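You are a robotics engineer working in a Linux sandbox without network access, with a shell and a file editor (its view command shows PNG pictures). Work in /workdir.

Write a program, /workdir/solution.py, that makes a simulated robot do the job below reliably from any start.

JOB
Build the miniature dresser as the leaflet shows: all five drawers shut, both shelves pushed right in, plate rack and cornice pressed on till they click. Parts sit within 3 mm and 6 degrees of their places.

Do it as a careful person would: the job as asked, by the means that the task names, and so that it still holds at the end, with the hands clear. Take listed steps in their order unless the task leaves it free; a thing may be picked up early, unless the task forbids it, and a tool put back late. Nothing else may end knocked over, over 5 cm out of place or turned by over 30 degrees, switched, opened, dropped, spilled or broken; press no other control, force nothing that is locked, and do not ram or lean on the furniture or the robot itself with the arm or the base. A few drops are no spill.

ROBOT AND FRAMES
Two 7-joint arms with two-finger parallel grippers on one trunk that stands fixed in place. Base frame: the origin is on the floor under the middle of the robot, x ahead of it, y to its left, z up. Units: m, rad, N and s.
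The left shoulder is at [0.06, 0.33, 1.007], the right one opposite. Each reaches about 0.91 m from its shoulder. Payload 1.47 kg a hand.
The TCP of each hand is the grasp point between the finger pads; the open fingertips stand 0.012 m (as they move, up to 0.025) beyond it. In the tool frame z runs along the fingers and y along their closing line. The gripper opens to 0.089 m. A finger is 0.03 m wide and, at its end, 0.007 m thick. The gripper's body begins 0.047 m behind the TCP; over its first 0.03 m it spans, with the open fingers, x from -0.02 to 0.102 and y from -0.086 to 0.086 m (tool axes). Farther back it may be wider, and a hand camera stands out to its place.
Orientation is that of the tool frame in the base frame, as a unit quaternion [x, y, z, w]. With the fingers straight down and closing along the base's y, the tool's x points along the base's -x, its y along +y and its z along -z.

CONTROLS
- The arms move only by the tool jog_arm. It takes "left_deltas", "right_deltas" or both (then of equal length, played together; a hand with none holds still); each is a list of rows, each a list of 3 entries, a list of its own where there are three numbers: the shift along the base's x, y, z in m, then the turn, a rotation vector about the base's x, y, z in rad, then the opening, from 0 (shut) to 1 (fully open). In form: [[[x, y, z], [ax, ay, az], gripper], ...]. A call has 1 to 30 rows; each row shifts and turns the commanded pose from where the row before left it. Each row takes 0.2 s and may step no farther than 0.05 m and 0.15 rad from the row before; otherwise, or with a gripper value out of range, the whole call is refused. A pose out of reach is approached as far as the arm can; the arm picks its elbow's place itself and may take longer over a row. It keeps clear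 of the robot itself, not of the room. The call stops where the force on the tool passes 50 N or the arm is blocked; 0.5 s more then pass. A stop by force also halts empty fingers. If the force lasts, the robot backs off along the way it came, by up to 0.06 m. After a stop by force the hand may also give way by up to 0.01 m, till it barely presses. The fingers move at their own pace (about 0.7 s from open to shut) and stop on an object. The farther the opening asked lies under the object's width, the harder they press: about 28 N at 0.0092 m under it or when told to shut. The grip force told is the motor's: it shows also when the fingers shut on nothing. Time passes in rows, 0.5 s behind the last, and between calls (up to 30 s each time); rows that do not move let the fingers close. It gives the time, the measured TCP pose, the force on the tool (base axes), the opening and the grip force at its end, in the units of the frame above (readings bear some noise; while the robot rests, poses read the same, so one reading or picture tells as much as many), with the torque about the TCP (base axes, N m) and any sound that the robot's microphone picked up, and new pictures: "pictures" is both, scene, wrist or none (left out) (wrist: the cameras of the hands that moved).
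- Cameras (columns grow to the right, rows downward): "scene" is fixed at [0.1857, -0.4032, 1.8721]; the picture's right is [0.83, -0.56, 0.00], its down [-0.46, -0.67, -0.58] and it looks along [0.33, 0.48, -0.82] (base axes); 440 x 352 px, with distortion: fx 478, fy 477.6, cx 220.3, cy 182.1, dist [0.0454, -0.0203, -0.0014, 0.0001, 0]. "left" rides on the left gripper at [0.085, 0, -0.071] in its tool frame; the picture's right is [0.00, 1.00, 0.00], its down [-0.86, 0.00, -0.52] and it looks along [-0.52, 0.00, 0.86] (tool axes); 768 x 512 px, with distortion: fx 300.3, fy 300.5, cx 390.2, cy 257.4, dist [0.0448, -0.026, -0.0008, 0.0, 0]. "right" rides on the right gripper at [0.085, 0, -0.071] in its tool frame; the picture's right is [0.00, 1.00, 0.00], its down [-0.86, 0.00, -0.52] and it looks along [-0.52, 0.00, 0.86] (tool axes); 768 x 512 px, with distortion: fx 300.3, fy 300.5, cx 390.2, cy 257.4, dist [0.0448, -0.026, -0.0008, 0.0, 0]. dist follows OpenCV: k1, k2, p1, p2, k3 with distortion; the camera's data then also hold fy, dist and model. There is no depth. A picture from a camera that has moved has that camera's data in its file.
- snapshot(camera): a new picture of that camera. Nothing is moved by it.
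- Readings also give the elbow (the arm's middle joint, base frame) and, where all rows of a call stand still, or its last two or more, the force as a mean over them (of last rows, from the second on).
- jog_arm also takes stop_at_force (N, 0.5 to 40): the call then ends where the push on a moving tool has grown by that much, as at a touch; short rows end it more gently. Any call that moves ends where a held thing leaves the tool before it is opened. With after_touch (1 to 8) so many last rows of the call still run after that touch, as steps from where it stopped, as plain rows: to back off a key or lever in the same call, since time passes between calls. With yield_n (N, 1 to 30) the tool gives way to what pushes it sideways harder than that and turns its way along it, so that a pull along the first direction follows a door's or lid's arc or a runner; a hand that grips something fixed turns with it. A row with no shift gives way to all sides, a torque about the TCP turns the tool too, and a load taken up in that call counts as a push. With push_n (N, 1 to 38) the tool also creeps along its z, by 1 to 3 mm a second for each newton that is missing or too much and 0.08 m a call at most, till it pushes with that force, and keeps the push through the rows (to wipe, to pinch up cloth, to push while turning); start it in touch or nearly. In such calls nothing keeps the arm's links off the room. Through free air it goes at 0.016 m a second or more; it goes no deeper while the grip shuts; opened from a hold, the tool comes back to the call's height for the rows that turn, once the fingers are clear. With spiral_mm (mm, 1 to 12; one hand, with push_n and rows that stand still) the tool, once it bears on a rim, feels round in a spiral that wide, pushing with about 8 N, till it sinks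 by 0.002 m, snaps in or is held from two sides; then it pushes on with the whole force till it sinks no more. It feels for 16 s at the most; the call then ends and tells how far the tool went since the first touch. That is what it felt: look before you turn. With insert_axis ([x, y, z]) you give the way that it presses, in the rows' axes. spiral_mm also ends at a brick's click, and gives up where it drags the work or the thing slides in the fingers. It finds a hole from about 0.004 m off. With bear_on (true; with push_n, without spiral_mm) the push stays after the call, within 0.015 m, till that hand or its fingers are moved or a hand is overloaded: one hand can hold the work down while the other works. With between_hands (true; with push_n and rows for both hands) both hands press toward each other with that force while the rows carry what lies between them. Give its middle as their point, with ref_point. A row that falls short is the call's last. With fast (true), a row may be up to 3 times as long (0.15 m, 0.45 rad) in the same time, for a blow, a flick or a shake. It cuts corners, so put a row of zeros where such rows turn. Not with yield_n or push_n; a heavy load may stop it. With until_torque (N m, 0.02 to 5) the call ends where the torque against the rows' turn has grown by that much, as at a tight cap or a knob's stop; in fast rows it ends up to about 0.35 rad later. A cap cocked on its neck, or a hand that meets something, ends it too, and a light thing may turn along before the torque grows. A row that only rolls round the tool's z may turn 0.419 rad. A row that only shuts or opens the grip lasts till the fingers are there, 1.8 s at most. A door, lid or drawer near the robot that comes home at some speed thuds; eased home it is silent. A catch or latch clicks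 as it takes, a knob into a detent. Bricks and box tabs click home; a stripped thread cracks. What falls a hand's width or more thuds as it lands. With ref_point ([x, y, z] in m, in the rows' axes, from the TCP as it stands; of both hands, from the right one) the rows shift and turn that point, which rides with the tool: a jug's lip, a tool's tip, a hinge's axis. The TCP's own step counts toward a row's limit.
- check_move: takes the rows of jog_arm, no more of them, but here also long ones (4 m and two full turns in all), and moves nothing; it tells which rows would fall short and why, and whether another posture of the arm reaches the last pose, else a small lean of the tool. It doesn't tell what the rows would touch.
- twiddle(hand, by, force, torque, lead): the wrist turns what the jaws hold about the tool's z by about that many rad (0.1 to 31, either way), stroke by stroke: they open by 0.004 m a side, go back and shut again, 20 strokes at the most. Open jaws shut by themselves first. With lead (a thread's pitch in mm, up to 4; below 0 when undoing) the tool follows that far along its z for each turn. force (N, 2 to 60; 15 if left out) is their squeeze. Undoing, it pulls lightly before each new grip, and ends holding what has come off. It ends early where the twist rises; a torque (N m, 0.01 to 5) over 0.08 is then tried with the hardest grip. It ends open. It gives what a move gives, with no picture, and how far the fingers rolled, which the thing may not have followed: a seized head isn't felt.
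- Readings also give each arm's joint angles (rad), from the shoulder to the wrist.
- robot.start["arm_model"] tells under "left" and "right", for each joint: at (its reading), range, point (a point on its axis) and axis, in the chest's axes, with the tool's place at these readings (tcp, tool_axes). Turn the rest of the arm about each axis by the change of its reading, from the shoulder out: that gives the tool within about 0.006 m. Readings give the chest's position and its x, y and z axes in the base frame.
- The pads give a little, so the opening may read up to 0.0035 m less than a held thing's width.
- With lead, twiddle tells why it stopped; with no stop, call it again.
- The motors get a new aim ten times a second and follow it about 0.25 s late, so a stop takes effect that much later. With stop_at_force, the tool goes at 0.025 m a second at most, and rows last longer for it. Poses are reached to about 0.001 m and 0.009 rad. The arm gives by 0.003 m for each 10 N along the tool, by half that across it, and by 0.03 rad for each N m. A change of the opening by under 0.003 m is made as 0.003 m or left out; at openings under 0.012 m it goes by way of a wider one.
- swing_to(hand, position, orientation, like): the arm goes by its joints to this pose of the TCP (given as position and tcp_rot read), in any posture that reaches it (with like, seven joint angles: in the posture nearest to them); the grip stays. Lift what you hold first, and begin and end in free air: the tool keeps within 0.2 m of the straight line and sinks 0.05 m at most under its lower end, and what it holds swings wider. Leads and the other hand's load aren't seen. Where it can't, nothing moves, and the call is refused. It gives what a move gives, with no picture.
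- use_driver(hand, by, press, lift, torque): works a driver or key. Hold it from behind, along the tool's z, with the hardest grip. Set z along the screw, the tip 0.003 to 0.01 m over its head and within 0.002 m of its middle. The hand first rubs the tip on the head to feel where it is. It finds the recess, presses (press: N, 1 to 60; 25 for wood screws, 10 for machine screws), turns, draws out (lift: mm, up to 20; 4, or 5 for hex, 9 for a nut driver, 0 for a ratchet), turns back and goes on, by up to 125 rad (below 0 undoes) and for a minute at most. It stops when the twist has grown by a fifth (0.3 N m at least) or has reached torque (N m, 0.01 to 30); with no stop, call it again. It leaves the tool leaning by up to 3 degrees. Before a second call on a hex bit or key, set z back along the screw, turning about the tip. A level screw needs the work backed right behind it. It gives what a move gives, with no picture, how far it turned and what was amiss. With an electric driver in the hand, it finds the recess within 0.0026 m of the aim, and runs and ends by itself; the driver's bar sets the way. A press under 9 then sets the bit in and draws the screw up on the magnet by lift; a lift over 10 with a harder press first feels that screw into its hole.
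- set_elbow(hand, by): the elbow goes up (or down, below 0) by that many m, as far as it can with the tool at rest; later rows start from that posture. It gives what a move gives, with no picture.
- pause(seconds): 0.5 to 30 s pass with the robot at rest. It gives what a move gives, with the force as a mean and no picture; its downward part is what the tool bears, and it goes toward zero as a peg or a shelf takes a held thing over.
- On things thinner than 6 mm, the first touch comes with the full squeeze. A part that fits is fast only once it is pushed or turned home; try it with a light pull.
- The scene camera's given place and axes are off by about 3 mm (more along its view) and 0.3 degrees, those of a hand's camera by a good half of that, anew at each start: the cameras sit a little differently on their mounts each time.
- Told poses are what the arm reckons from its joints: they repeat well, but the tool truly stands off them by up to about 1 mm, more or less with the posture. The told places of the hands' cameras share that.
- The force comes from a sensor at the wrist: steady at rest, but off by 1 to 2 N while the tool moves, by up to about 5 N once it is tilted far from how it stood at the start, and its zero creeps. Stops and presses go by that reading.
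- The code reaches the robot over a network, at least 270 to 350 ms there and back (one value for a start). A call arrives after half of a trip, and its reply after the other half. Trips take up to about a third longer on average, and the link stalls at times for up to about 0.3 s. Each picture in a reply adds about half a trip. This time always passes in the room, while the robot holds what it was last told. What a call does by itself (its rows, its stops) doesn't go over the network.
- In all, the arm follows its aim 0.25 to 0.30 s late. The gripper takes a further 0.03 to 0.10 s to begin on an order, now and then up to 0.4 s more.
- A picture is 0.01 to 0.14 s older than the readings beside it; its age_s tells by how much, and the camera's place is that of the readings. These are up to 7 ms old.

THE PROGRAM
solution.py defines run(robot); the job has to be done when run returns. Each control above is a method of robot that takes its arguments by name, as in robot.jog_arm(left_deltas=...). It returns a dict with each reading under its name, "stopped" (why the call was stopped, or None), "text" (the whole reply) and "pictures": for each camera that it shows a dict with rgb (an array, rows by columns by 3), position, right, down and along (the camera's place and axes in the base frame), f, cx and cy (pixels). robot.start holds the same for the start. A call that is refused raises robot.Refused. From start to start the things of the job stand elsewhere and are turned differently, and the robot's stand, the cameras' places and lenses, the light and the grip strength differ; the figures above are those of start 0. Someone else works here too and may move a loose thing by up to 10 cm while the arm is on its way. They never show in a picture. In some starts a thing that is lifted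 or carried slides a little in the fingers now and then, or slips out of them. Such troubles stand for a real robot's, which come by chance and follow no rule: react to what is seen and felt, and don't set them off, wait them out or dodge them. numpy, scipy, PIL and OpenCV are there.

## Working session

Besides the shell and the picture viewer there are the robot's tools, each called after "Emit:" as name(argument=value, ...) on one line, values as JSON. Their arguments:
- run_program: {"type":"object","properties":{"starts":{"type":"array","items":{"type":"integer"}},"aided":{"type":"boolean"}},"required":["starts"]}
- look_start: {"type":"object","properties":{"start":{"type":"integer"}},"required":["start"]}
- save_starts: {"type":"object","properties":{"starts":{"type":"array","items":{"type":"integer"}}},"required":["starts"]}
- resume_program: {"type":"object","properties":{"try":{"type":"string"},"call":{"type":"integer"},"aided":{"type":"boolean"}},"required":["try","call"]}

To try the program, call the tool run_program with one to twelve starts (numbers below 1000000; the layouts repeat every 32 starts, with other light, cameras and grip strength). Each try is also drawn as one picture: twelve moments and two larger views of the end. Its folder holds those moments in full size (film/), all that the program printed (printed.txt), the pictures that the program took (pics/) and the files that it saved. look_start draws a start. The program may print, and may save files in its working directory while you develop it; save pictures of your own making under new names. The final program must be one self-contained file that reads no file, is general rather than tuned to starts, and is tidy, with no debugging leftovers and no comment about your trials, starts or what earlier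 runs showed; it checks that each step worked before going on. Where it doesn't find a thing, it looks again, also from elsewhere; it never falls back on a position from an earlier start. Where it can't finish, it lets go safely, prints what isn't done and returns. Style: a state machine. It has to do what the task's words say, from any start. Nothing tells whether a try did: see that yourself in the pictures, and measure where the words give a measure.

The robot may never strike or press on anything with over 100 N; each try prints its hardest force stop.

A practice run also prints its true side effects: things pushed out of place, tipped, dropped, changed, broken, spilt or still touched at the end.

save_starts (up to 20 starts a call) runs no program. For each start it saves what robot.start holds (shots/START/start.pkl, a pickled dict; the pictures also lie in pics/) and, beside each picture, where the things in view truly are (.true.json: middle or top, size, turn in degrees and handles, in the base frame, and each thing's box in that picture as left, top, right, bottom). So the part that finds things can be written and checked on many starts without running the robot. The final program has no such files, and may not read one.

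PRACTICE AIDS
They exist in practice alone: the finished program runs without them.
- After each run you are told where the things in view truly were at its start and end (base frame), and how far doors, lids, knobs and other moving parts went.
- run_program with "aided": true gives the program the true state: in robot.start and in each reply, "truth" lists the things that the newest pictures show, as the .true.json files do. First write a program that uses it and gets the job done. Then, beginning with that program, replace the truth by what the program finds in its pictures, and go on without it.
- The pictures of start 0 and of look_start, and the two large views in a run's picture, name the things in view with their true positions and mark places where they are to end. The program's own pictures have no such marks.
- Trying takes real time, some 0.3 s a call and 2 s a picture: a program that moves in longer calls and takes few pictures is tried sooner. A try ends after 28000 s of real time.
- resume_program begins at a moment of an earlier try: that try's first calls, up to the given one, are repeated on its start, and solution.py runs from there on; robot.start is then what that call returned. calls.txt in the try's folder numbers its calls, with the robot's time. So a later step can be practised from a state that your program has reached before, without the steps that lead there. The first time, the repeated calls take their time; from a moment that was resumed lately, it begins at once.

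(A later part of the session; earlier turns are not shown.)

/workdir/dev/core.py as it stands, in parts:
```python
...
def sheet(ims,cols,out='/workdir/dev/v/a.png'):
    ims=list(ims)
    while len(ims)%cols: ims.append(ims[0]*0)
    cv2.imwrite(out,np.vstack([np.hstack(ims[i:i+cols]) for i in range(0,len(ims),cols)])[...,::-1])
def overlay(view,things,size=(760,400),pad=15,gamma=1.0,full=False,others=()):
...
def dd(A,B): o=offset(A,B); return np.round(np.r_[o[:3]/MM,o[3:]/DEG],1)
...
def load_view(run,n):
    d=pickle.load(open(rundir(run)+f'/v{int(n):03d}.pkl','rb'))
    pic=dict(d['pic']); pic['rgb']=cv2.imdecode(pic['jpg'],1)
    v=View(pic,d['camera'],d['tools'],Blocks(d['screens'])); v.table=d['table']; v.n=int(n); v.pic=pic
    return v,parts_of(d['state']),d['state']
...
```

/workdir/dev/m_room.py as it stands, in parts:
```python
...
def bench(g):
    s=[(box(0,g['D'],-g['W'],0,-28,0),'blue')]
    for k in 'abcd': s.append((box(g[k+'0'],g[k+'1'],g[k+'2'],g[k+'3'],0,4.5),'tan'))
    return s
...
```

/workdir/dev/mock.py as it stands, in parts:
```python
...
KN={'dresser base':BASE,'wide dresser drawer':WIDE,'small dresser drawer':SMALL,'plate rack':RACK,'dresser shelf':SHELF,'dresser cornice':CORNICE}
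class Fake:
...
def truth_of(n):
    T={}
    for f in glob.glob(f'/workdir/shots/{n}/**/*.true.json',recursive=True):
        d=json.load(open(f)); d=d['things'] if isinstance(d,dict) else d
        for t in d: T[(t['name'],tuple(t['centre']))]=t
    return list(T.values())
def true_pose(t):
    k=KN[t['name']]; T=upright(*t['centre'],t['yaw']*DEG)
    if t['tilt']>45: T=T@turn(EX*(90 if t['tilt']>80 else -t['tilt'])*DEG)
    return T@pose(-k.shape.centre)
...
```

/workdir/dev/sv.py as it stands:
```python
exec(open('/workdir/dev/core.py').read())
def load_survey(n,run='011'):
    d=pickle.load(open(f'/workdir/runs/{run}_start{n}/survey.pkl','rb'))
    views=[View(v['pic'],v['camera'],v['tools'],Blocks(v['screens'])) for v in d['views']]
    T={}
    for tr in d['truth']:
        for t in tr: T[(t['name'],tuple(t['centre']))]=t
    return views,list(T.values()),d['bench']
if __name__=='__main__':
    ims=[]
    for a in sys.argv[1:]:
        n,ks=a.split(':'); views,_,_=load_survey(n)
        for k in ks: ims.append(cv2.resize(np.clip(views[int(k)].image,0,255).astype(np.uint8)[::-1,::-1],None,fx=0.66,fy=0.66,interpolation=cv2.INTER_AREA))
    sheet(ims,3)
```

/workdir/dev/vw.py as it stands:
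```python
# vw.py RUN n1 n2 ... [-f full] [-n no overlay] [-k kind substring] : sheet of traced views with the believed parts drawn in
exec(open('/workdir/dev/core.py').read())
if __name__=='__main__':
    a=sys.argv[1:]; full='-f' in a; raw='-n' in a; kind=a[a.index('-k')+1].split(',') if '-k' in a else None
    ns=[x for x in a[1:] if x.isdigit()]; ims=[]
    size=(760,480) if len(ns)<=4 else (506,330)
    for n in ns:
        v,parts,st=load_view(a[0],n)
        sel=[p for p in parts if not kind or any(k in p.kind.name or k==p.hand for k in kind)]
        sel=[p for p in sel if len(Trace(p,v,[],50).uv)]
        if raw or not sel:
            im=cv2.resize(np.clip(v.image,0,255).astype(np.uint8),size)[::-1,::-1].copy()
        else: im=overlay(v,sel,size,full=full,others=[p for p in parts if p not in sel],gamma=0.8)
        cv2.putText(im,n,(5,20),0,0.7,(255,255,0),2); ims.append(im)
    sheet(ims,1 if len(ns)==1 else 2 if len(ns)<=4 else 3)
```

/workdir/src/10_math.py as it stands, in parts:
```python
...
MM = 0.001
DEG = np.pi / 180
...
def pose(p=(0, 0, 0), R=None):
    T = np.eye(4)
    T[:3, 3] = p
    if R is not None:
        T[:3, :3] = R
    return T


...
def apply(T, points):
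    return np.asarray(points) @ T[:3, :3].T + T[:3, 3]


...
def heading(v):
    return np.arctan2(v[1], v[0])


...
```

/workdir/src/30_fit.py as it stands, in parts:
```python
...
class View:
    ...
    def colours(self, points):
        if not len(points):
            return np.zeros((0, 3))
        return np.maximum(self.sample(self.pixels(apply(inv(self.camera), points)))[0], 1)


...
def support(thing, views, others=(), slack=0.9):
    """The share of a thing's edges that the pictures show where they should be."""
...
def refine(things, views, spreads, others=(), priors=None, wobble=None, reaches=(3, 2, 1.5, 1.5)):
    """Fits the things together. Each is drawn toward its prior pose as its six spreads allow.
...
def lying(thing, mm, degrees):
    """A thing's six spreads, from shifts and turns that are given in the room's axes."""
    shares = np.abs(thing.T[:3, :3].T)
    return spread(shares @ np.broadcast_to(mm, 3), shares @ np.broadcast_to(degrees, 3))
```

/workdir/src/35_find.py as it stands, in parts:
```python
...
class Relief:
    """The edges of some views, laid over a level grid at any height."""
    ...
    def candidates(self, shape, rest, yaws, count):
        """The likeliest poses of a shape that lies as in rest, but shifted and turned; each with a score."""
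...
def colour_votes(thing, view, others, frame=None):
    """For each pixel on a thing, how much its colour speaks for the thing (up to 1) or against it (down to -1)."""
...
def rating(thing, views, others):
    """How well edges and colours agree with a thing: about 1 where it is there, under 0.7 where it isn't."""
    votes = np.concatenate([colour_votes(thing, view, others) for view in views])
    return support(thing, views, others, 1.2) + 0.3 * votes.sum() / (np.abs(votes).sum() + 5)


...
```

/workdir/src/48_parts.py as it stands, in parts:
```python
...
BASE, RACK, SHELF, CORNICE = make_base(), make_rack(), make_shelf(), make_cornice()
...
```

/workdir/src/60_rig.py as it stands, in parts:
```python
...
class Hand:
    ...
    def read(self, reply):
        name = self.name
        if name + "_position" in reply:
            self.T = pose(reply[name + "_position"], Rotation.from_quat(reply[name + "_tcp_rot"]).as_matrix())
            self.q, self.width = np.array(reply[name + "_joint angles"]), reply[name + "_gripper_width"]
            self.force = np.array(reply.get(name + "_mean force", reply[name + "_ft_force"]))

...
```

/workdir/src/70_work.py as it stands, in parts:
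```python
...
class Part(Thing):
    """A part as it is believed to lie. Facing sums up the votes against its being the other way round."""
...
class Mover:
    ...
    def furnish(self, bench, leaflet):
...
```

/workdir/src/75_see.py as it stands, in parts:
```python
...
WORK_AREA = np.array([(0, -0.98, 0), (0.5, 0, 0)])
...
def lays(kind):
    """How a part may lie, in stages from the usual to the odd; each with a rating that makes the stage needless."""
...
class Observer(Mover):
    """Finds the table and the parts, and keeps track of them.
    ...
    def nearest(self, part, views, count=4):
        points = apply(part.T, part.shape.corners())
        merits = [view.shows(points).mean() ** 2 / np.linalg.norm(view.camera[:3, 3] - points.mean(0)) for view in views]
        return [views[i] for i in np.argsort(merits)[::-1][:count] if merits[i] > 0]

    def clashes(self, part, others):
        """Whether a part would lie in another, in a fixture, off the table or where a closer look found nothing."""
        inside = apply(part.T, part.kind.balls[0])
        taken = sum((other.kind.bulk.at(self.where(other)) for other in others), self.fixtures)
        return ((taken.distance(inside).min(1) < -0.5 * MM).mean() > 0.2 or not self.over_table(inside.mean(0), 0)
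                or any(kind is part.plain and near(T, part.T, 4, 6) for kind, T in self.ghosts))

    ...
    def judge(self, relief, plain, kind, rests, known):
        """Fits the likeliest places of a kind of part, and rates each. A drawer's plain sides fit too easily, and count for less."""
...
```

View /workdir/dev/v/a.png

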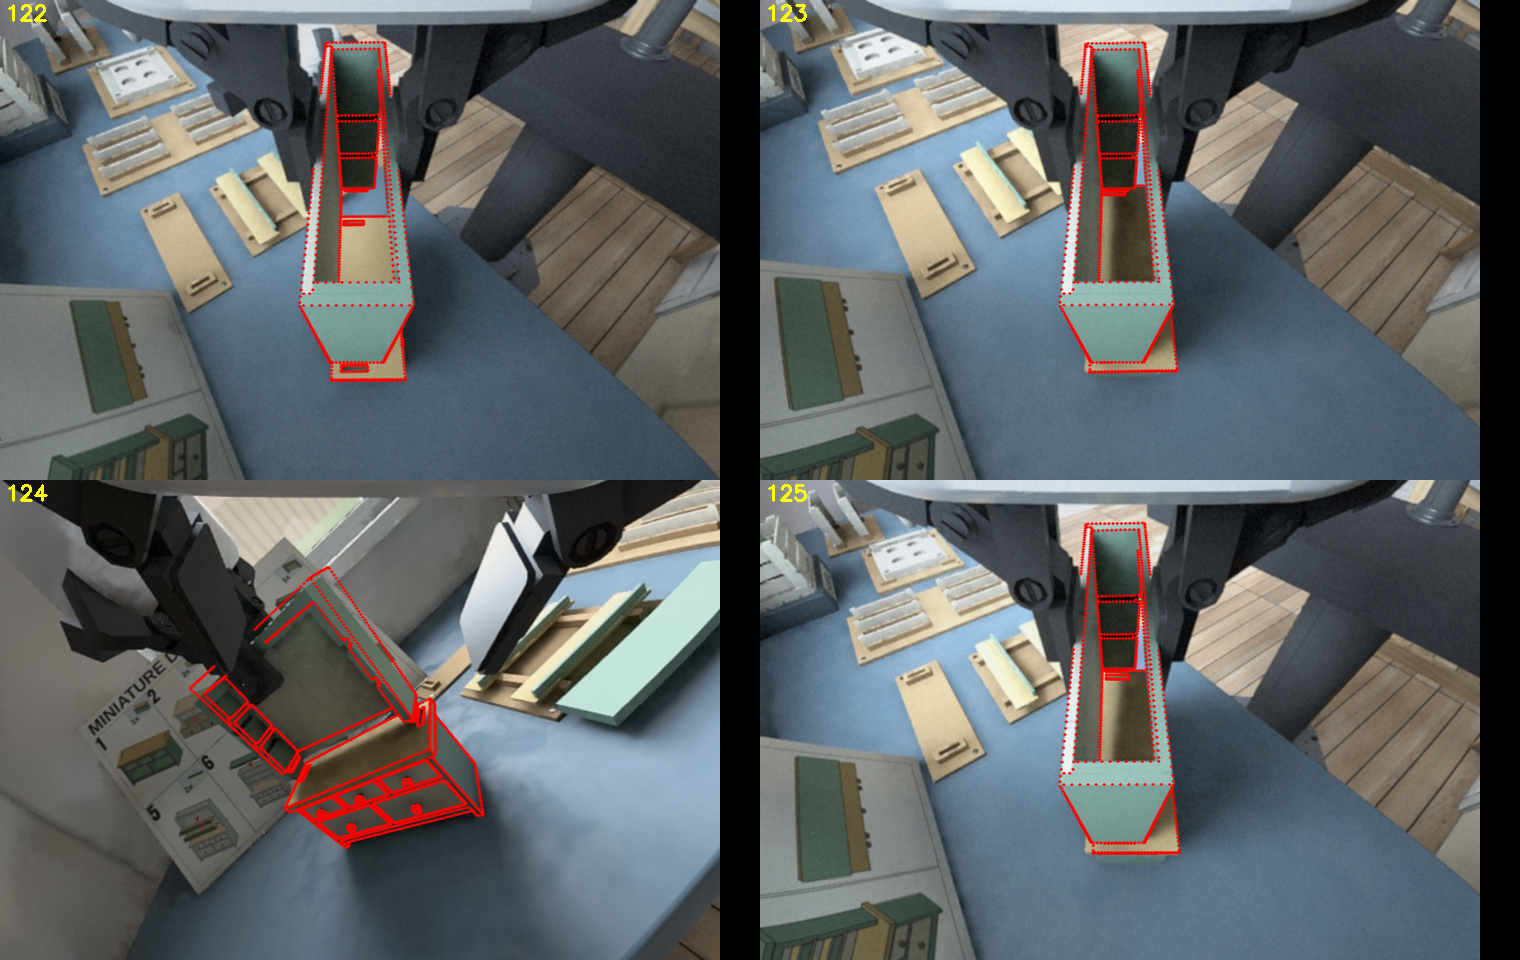

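```bash
cd /workdir; grep -h -o "'heard': [^}]*" runs/017_start*/log.txt | sort | uniq -c; for s in 0 3 5; do grep -B1 -A3 "snap\b.*heard\|heard.*snap" runs/017_start$s/log.txt | grep -v "^--" | sed -E 's/\[.*heard/heard/' | cut -c1-170; echo; done; OMP_NUM_THREADS=1 python3 dev/t_find.py 17/2
```

```text
      8 'heard': 'snap'
    lead_in True [[-0.3, 0.1, -0.5], [1.3, -0.7, 0.5]]
    call 403 jog_arm   heard': 'snap'} [([-0.5, 0.2, -0.5], 88.8), ([-0.1, -0.6, 21.0], 27.9)]
    bear 28 right calls 6 df [-2.4 -0.1 26.1] moved [-0.62 -0.57 -3.35] aim [ -3.4   -1.57 -28.04]
    relax right 1 [ 2.  -0.5  0.9]
CHECK plate rack call 408 t=909.5 cpu 222
    lead_in True [[-1.3, -0.3, 2.1], [0.4, -0.1, 0.9]]
    call 598 jog_arm   heard': 'snap'} [([-0.9, -0.7, 19.6], 33.9), ([0.3, -0.1, 1.0], 88.8)]
    bear 28 left calls 8 df [ 2.  -2.5 21.2] moved [ -0.52   0.11 -16.07] aim [ -4.34   4.03 -20.7 ]
    relax left 1 [-0.4 -0.7  1.8]
CHECK cornice call 606 t=1374.1 cpu 361

    closed 28.0 (28.0..28.0) [ 0.4  -0.42 -0.46]
    call 511 jog_arm   heard': 'snap'} [([3.8, -3.5, 21.2], 28.0), ([-0.1, 0.1, 0.2], 88.7)]
    bear 28 left calls 8 df [ 1.2  -0.18 25.86] moved [-0.3  0.4 -7.3] aim [ -2.6   -0.65 -20.1 ]
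    relax left 1 [ 0.  -0.1 -0.2]
CHECK plate rack call 519 t=1160.2 cpu 297
    lead_in True [[0.1, -0.9, 2.4], [0.0, -0.6, 0.4]]
    call 686 jog_arm   heard': 'snap'} [([1.6, -0.4, 21.4], 34.0), ([-0.2, -0.7, 0.0], 88.7)]
    bear 28 left calls 8 df [ 0.8 -0.7 26. ] moved [-0.69  0.11 -9.07] aim [ -3.7    3.38 -23.98]
    relax left 1 [ 1.  -0.9  3.8]
CHECK cornice call 694 t=1557.3 cpu 405

    lead_in True [[-0.2, -0.2, 0.7], [-1.1, 1.2, 0.2]]
    call 382 jog_arm   heard': 'snap'} [([-1.1, 1.2, 24.6], 28.0), ([-1.1, 1.2, 0.4], 88.3)]
    bear 28 left calls 8 df [ 0.9  0.5 25.7] moved [-0.16  0.36 -5.01] aim [ -5.85   2.26 -23.36]
    relax left 1 [ 0.2 -0.3  0.6]
CHECK plate rack call 389 t=866.8 cpu 228
    lead_in True [[-0.1, 0.1, 2.9], [-0.7, 1.3, -0.4]]
    call 556 jog_arm   heard': 'snap'} [([0.3, 0.1, 19.7], 34.0), ([-0.8, 1.2, -0.1], 88.8)]
    bear 28 left calls 8 df [-1.1 -0.6 26. ] moved [ -0.55   0.24 -10.18] aim [ -5.49   4.18 -25.43]
    relax left 1 [-0.4  0.6  3.1]
CHECK cornice call 564 t=1294.7 cpu 351

17/2 164s 9 co 1,0 r0.73 f34
```

```bash
cd /workdir; python3 dev/vw.py 17/2 4 5 6 7 -f -n; grep found runs/017_start2/log.txt | cut -c1-700
```

```text
    found [('wide drawer', '(0.588 0.330 0.743 y-88 t0)', 360), ('small drawer', '(0.672 0.231 0.738 y153 t0)', 360), ('base', '(0.676 0.046 0.765 y6 t0)', 262), ('small drawer', '(0.679 0.340 0.738 y-92 t0)', 360), ('small drawer', '(0.729 0.154 0.738 y4 t0)', 260), ('wide drawer', '(0.600 0.147 0.743 y-109 t0)', 520), ('shelf', '(0.659 -0.165 0.748 y-90 t1)', 360), ('plate rack', '(0.740 -0.165 0.787 y-90 t0)', 360), ('cornice', '(0.551 -0.099 0.739 y-92 t0)', 35)]
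    found []
    found []
  TROUBLE the robot refused a move (it found no way there; nothing moved) call 95 v 31
  TROUBLE the robot refused a move (it found no way there; nothing moved) call 96 v 31
    found [('wide drawer', '(0.617 0.396 0.743 y-111 t0)', 260)]
    found [('shelf', '(0.675 -0.444 0.750 y-0 t51)', 360)]
    found []
    found [('cornice', '(0.551 -0.099 0.740 y-91 t0)', 11)]
    found []
    found [('cornice', '(0.551 -0.098 0.740 y-92 t0)', 24)]
```

View /workdir/dev/v/a.png

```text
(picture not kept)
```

```bash
cd /workdir; cat > dev/t_f2.py <<'EOF'
exec(open('/workdir/dev/t_find.py').read().split("for a in sys.argv")[0])
a=sys.argv[1]; n=a.split('/')[-1]; r=Fake(n); w=Observer(r)
views=[load_view(a,k)[0] for k in range(1,8)]; st=load_view(a,8)[2]; truth=truth_of(int(n)%32); w.furnish(st['bench'],st['leaflet'])
relief=Relief(views,*apply(w.bench.T,WORK_AREA),0.09)
for x in truth:
    if KN.get(x['name']) is SHELF:
        p=Part(SHELF,true_pose(x)); cl=w.nearest(p,views); print(x['centre'],x['yaw'],x['tilt'],'clash',w.clashes(p,[]),'r',rating(p,cl,[]),support(p,cl,[],1.2),[v.n for v in cl])
        refine([p],cl,[lying(p,(3,3,2),(2,2,3))],[],wobble=0.7*MM); print('  ',dd(true_pose(x),p.T),rating(p,cl,[]),support(p,cl,[],1.2),[(round(support(p,[v],[],1.2),2),colour_votes(p,v,[]).mean().round(2)) for v in cl],w.clashes(p,[]))
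        if x['centre'][0]<0.63: sheet([overlay(v,[p]) for v in cl],2)
rests=list(lays(SHELF))[0][1]
for rest in rests:
    print([(round(float(s),2),(T@pose(SHELF.shape.centre))[:3,3].round(3).tolist(),round(heading(T[:,0])/DEG)) for s,T in relief.candidates(SHELF.shape,rest,np.arange(0,360,3)*DEG,8)])
for s,p in w.judge(relief,SHELF,SHELF,rests,[]): print(round(s,2),(p.T@pose(SHELF.shape.centre))[:3,3],round(heading(p.T[:,0])/DEG),w.clashes(p,[]))
EOF
OMP_NUM_THREADS=1 python3 dev/t_f2.py 17/2
```

```text
[0.601, -0.165, 0.748] -90.0 0 clash False r 0.43682612112435876 0.6246022183190137 [4, 7, 5, 3]
   [-0.4 -0.4  0.7  0.6 -0.1  0. ] 0.4289502445234752 0.6168679679633637 [(np.float64(0.62), np.float64(-0.23)), (np.float64(0.69), np.float64(-0.54)), (np.float64(0.57), np.float64(-0.65)), (np.float64(0.57), np.float64(-0.02))] False
[0.659, -0.165, 0.748] -90.0 0 clash False r 0.9556378204884277 0.7308690673399291 [6, 5, 4, 3]
   [ 0.3 -0.1  0.3 -0.5  0.2  0.1] 0.9620977336521669 0.7375402888244018 [(np.float64(0.9), np.float64(0.81)), (np.float64(0.72), np.float64(0.39)), (np.float64(0.77), np.float64(0.57)), (np.float64(0.55), np.float64(0.2))] False
[(0.69, [0.523, -0.09, 0.735], -93), (0.67, [0.523, -0.104, 0.735], -93), (0.64, [0.583, -0.168, 0.735], 90), (0.61, [0.667, -0.162, 0.735], -90), (0.57, [0.581, -0.142, 0.735], -90), (0.56, [0.671, -0.46, 0.735], 180), (0.56, [0.697, -0.164, 0.735], 90), (0.56, [0.605, -0.162, 0.735], -90)]
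[(0.76, [0.659, -0.164, 0.748], -90), (0.66, [0.601, -0.166, 0.748], -90), (0.61, [0.523, -0.088, 0.748], -93), (0.59, [0.579, -0.152, 0.748], -90), (0.58, [0.611, -0.506, 0.748], -90), (0.58, [0.579, -0.168, 0.748], -90), (0.57, [0.579, -0.14, 0.748], -90), (0.56, [0.611, -0.52, 0.748], -90)]
0.96 [ 0.6589 -0.1653  0.7482] -90 False
0.34 [ 0.5229 -0.0911  0.7371] -92 False
0.34 [ 0.5222 -0.1011  0.7381] -91 False
0.43 [ 0.6005 -0.1648  0.7489] -90 False
0.32 [ 0.5221 -0.1045  0.7449] -91 False
0.56 [ 0.5803 -0.1658  0.7441] -90 False
```

View /workdir/dev/v/a.png

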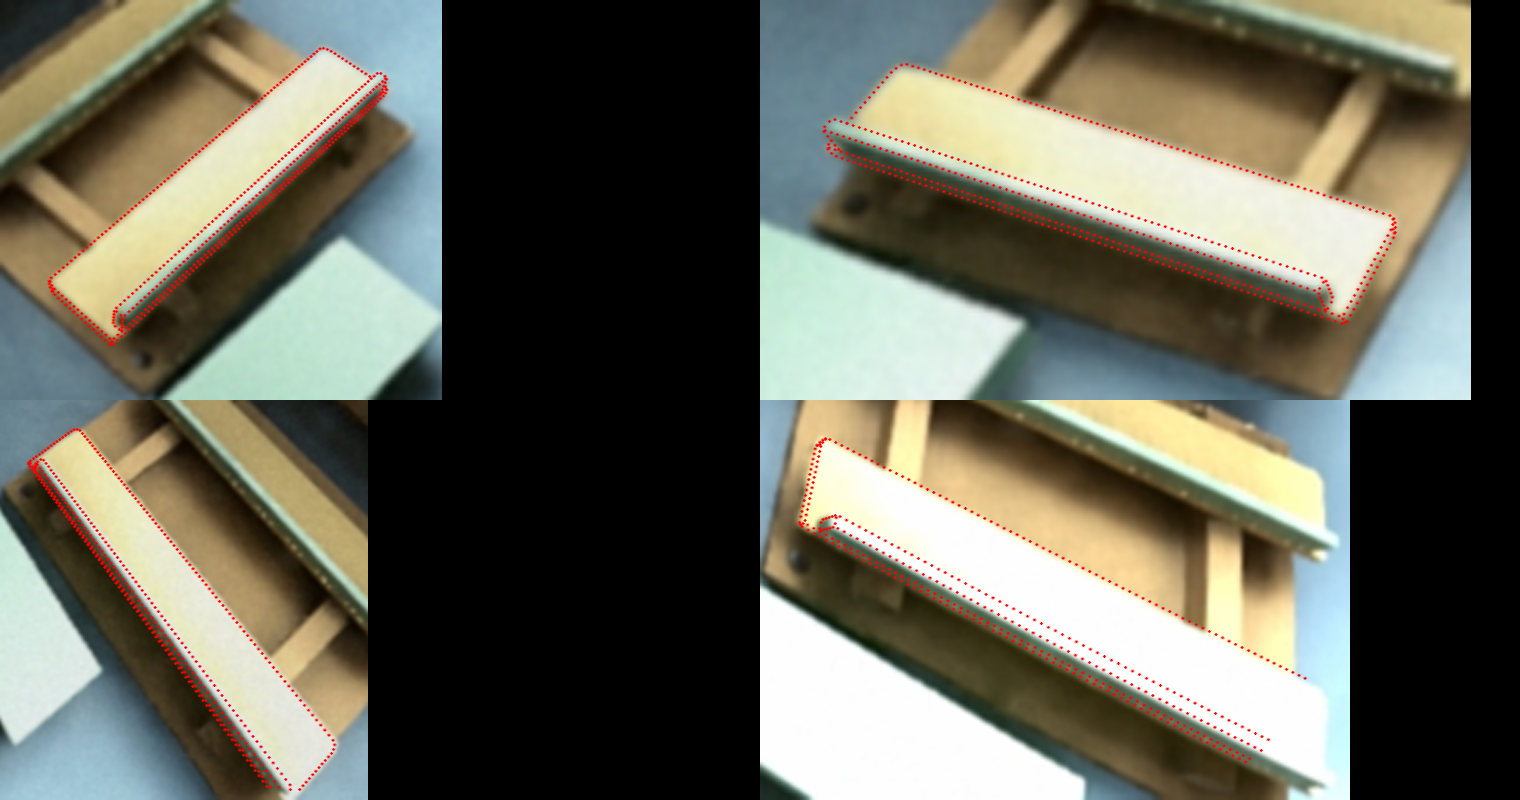

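```bash
cd /workdir; cat > /tmp/c.py <<'EOF'
exec(open('/workdir/dev/t_find.py').read().split("for a in sys.argv")[0])
x=[x for x in truth_of(2) if KN.get(x['name']) is SHELF and x['centre'][0]<0.63][0]; T=true_pose(x)
for k in (3,4,5,7):
    v=load_view('17/2',k)[0]; print(k,v.table,v.colours(apply(T,[(s*MM,0.014,0.0031) for s in (-55,-35,-15,5,25,50)])).round().astype(int).tolist())
for s in (0,1,2,3,5,6,7,8):
    print(s,[tuple(np.percentile(load_view('17/%d'%s,k)[0].image.reshape(-1,3),99.95,axis=0).round().astype(int).tolist()) for k in (1,2,3,4,5,6,7)])
EOF
OMP_NUM_THREADS=1 python3 /tmp/c.py
```

```text
3 [-0.2341  0.0649] [[255, 254, 222], [255, 255, 255], [255, 255, 255], [255, 255, 255], [255, 255, 255], [255, 255, 255]]
4 [-0.2669  0.0687] [[227, 215, 152], [234, 224, 166], [232, 233, 185], [233, 234, 199], [233, 233, 202], [231, 232, 205]]
5 [-0.2616  0.0702] [[235, 223, 161], [234, 230, 175], [233, 235, 202], [233, 233, 209], [233, 231, 211], [228, 229, 215]]
7 [-0.2583  0.0688] [[236, 223, 159], [242, 234, 178], [240, 240, 207], [242, 242, 213], [241, 243, 219], [240, 241, 229]]
0 [(208, 206, 189), (190, 172, 161), (207, 197, 189), (222, 226, 218), (218, 219, 213), (251, 251, 252), (227, 226, 216)]
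1 [(223, 220, 200), (233, 231, 217), (255, 255, 249), (251, 250, 239), (243, 242, 227), (253, 254, 252), (254, 252, 232)]
2 [(219, 213, 184), (255, 255, 255), (255, 255, 255), (235, 235, 231), (236, 237, 232), (236, 237, 235), (244, 244, 243)]
3 [(219, 209, 186), (240, 223, 182), (243, 228, 207), (248, 255, 242), (255, 255, 253), (248, 255, 255), (241, 254, 251)]
5 [(227, 221, 186), (255, 255, 233), (255, 255, 250), (247, 246, 224), (255, 255, 243), (255, 255, 255), (245, 246, 237)]
6 [(192, 194, 185), (237, 228, 222), (255, 255, 255), (235, 228, 222), (255, 253, 243), (251, 240, 234), (250, 245, 238)]
7 [(198, 206, 198), (213, 217, 221), (207, 210, 214), (255, 255, 255), (255, 255, 255), (255, 255, 255), (255, 255, 251)]
8 [(182, 182, 178), (209, 218, 224), (194, 203, 209), (207, 213, 221), (183, 187, 193), (255, 255, 255), (204, 205, 210)]
```

```bash
cd /workdir; for s in 017_start0 017_start7 017_start1 017_start2 017_start3 017_start5 017_start6 017_start8; do echo == $s $(grep -c "closed" runs/$s/log.txt) closes; grep -B2 -A6 "slipped" runs/$s/log.txt | grep "LOSE\|found\|left the" | cut -c1-170; done; grep -h "left the tool" runs/01[67]*/log.txt | cut -c1-200 | head -5; cat dev/t_rest.py; cat dev/sub.py
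```

```text
== 017_start0 26 closes
    call 87 jog_arm STOP stopped in row 23 (left hand): the held thing left the tool; the commanded pose is now the measured one [] {} [([0.0, -0.2, -0.1], 0.0), ([-0.3, 
    LOSE wide drawer (0.580 0.236 0.770 y119 t1) v 22
    found [('wide drawer', '(0.572 0.251 0.743 y96 t0)', 130)]
    call 312 jog_arm STOP stopped in row 20 (left hand): the held thing left the tool; the commanded pose is now the measured one [] {} [([0.0, 0.2, -0.5], 0.0), ([0.0, -
    LOSE small drawer (0.599 0.255 0.794 y147 t0) v 78
    found [('small drawer', '(0.587 0.270 0.738 y141 t0)', 260)]
== 017_start7 7 closes
    call 28 jog_arm STOP stopped in row 7 (left hand): the held thing left the tool; the commanded pose is now the measured one [] {} [([-0.2, 0.9, -0.4], 15.5), ([-0.2, 
    LOSE base (0.629 0.059 0.771 y175 t0) v 9
    found [('base', '(0.662 0.058 0.766 y167 t0)', 120)]
== 017_start1 16 closes
== 017_start2 12 closes
== 017_start3 19 closes
== 017_start5 21 closes
== 017_start6 15 closes
== 017_start8 9 closes
    call 124 jog_arm STOP stopped in row 5 (right hand): the held thing left the tool; the commanded pose is now the measured one [] {} [([0.5, -0.4, -0.8], 57.6), ([1.0, -0.5, 0.8], 3.9)]
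  TROUBLE the right arm was stopped (stopped in row 5 (right hand): the held thing left the tool; the commanded pose is now the measured ) call 124 v 35
    call 143 jog_arm STOP stopped in row 5 (right hand): the held thing left the tool; the commanded pose is now the measured one [] {} [([0.2, -0.4, -0.9], 57.6), ([1.1, -0.3, 0.8], 4.5)]
  TROUBLE the right arm was stopped (stopped in row 5 (right hand): the held thing left the tool; the commanded pose is now the measured ) call 143 v 40
    call 366 jog_arm STOP stopped in row 6 (right hand): the held thing left the tool; the commanded pose is now the measured one [] {} [([-0.2, -0.1, -0.2], 57.6), ([1.4, -0.5, 1.4], 3.9)]
exec(open('/workdir/dev/core.py').read())
st=state('17/1',512)
for kind in KIT:
    for i,rest in enumerate(kind.rests):
        w=builder_at(st); w.parts=[p for p in w.parts if p.plain is BASE and kind is not BASE]
        p=Part(kind,upright(0.6,0.3,w.bench.T[2,3],-100*DEG)@rest); w.parts.append(p)
        picks=w.picks(p); holds=w.holds(p)
        print(kind.name,i,'up',rest[2,:3].round(2),len(picks),len(holds),sorted({(k.slant[0],k.slant[1]) for k in holds}))
def sub(f,a,b):
    f='/workdir/'+f; s=open(f).read(); assert s.count(a)==1,(f,s.count(a),a); open(f,'w').write(s.replace(a,b,1))
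def cut(f,start,end,new):
    """replaces from the text start up to (not including) the text end; end None = to the end of the file"""
    f='/workdir/'+f; s=open(f).read(); assert s.count(start)==1,(f,s.count(start),start); i=s.index(start); j=len(s) if end is None else s.index(end,i+1)
    open(f,'w').write(s[:i]+new+s[j:])
```

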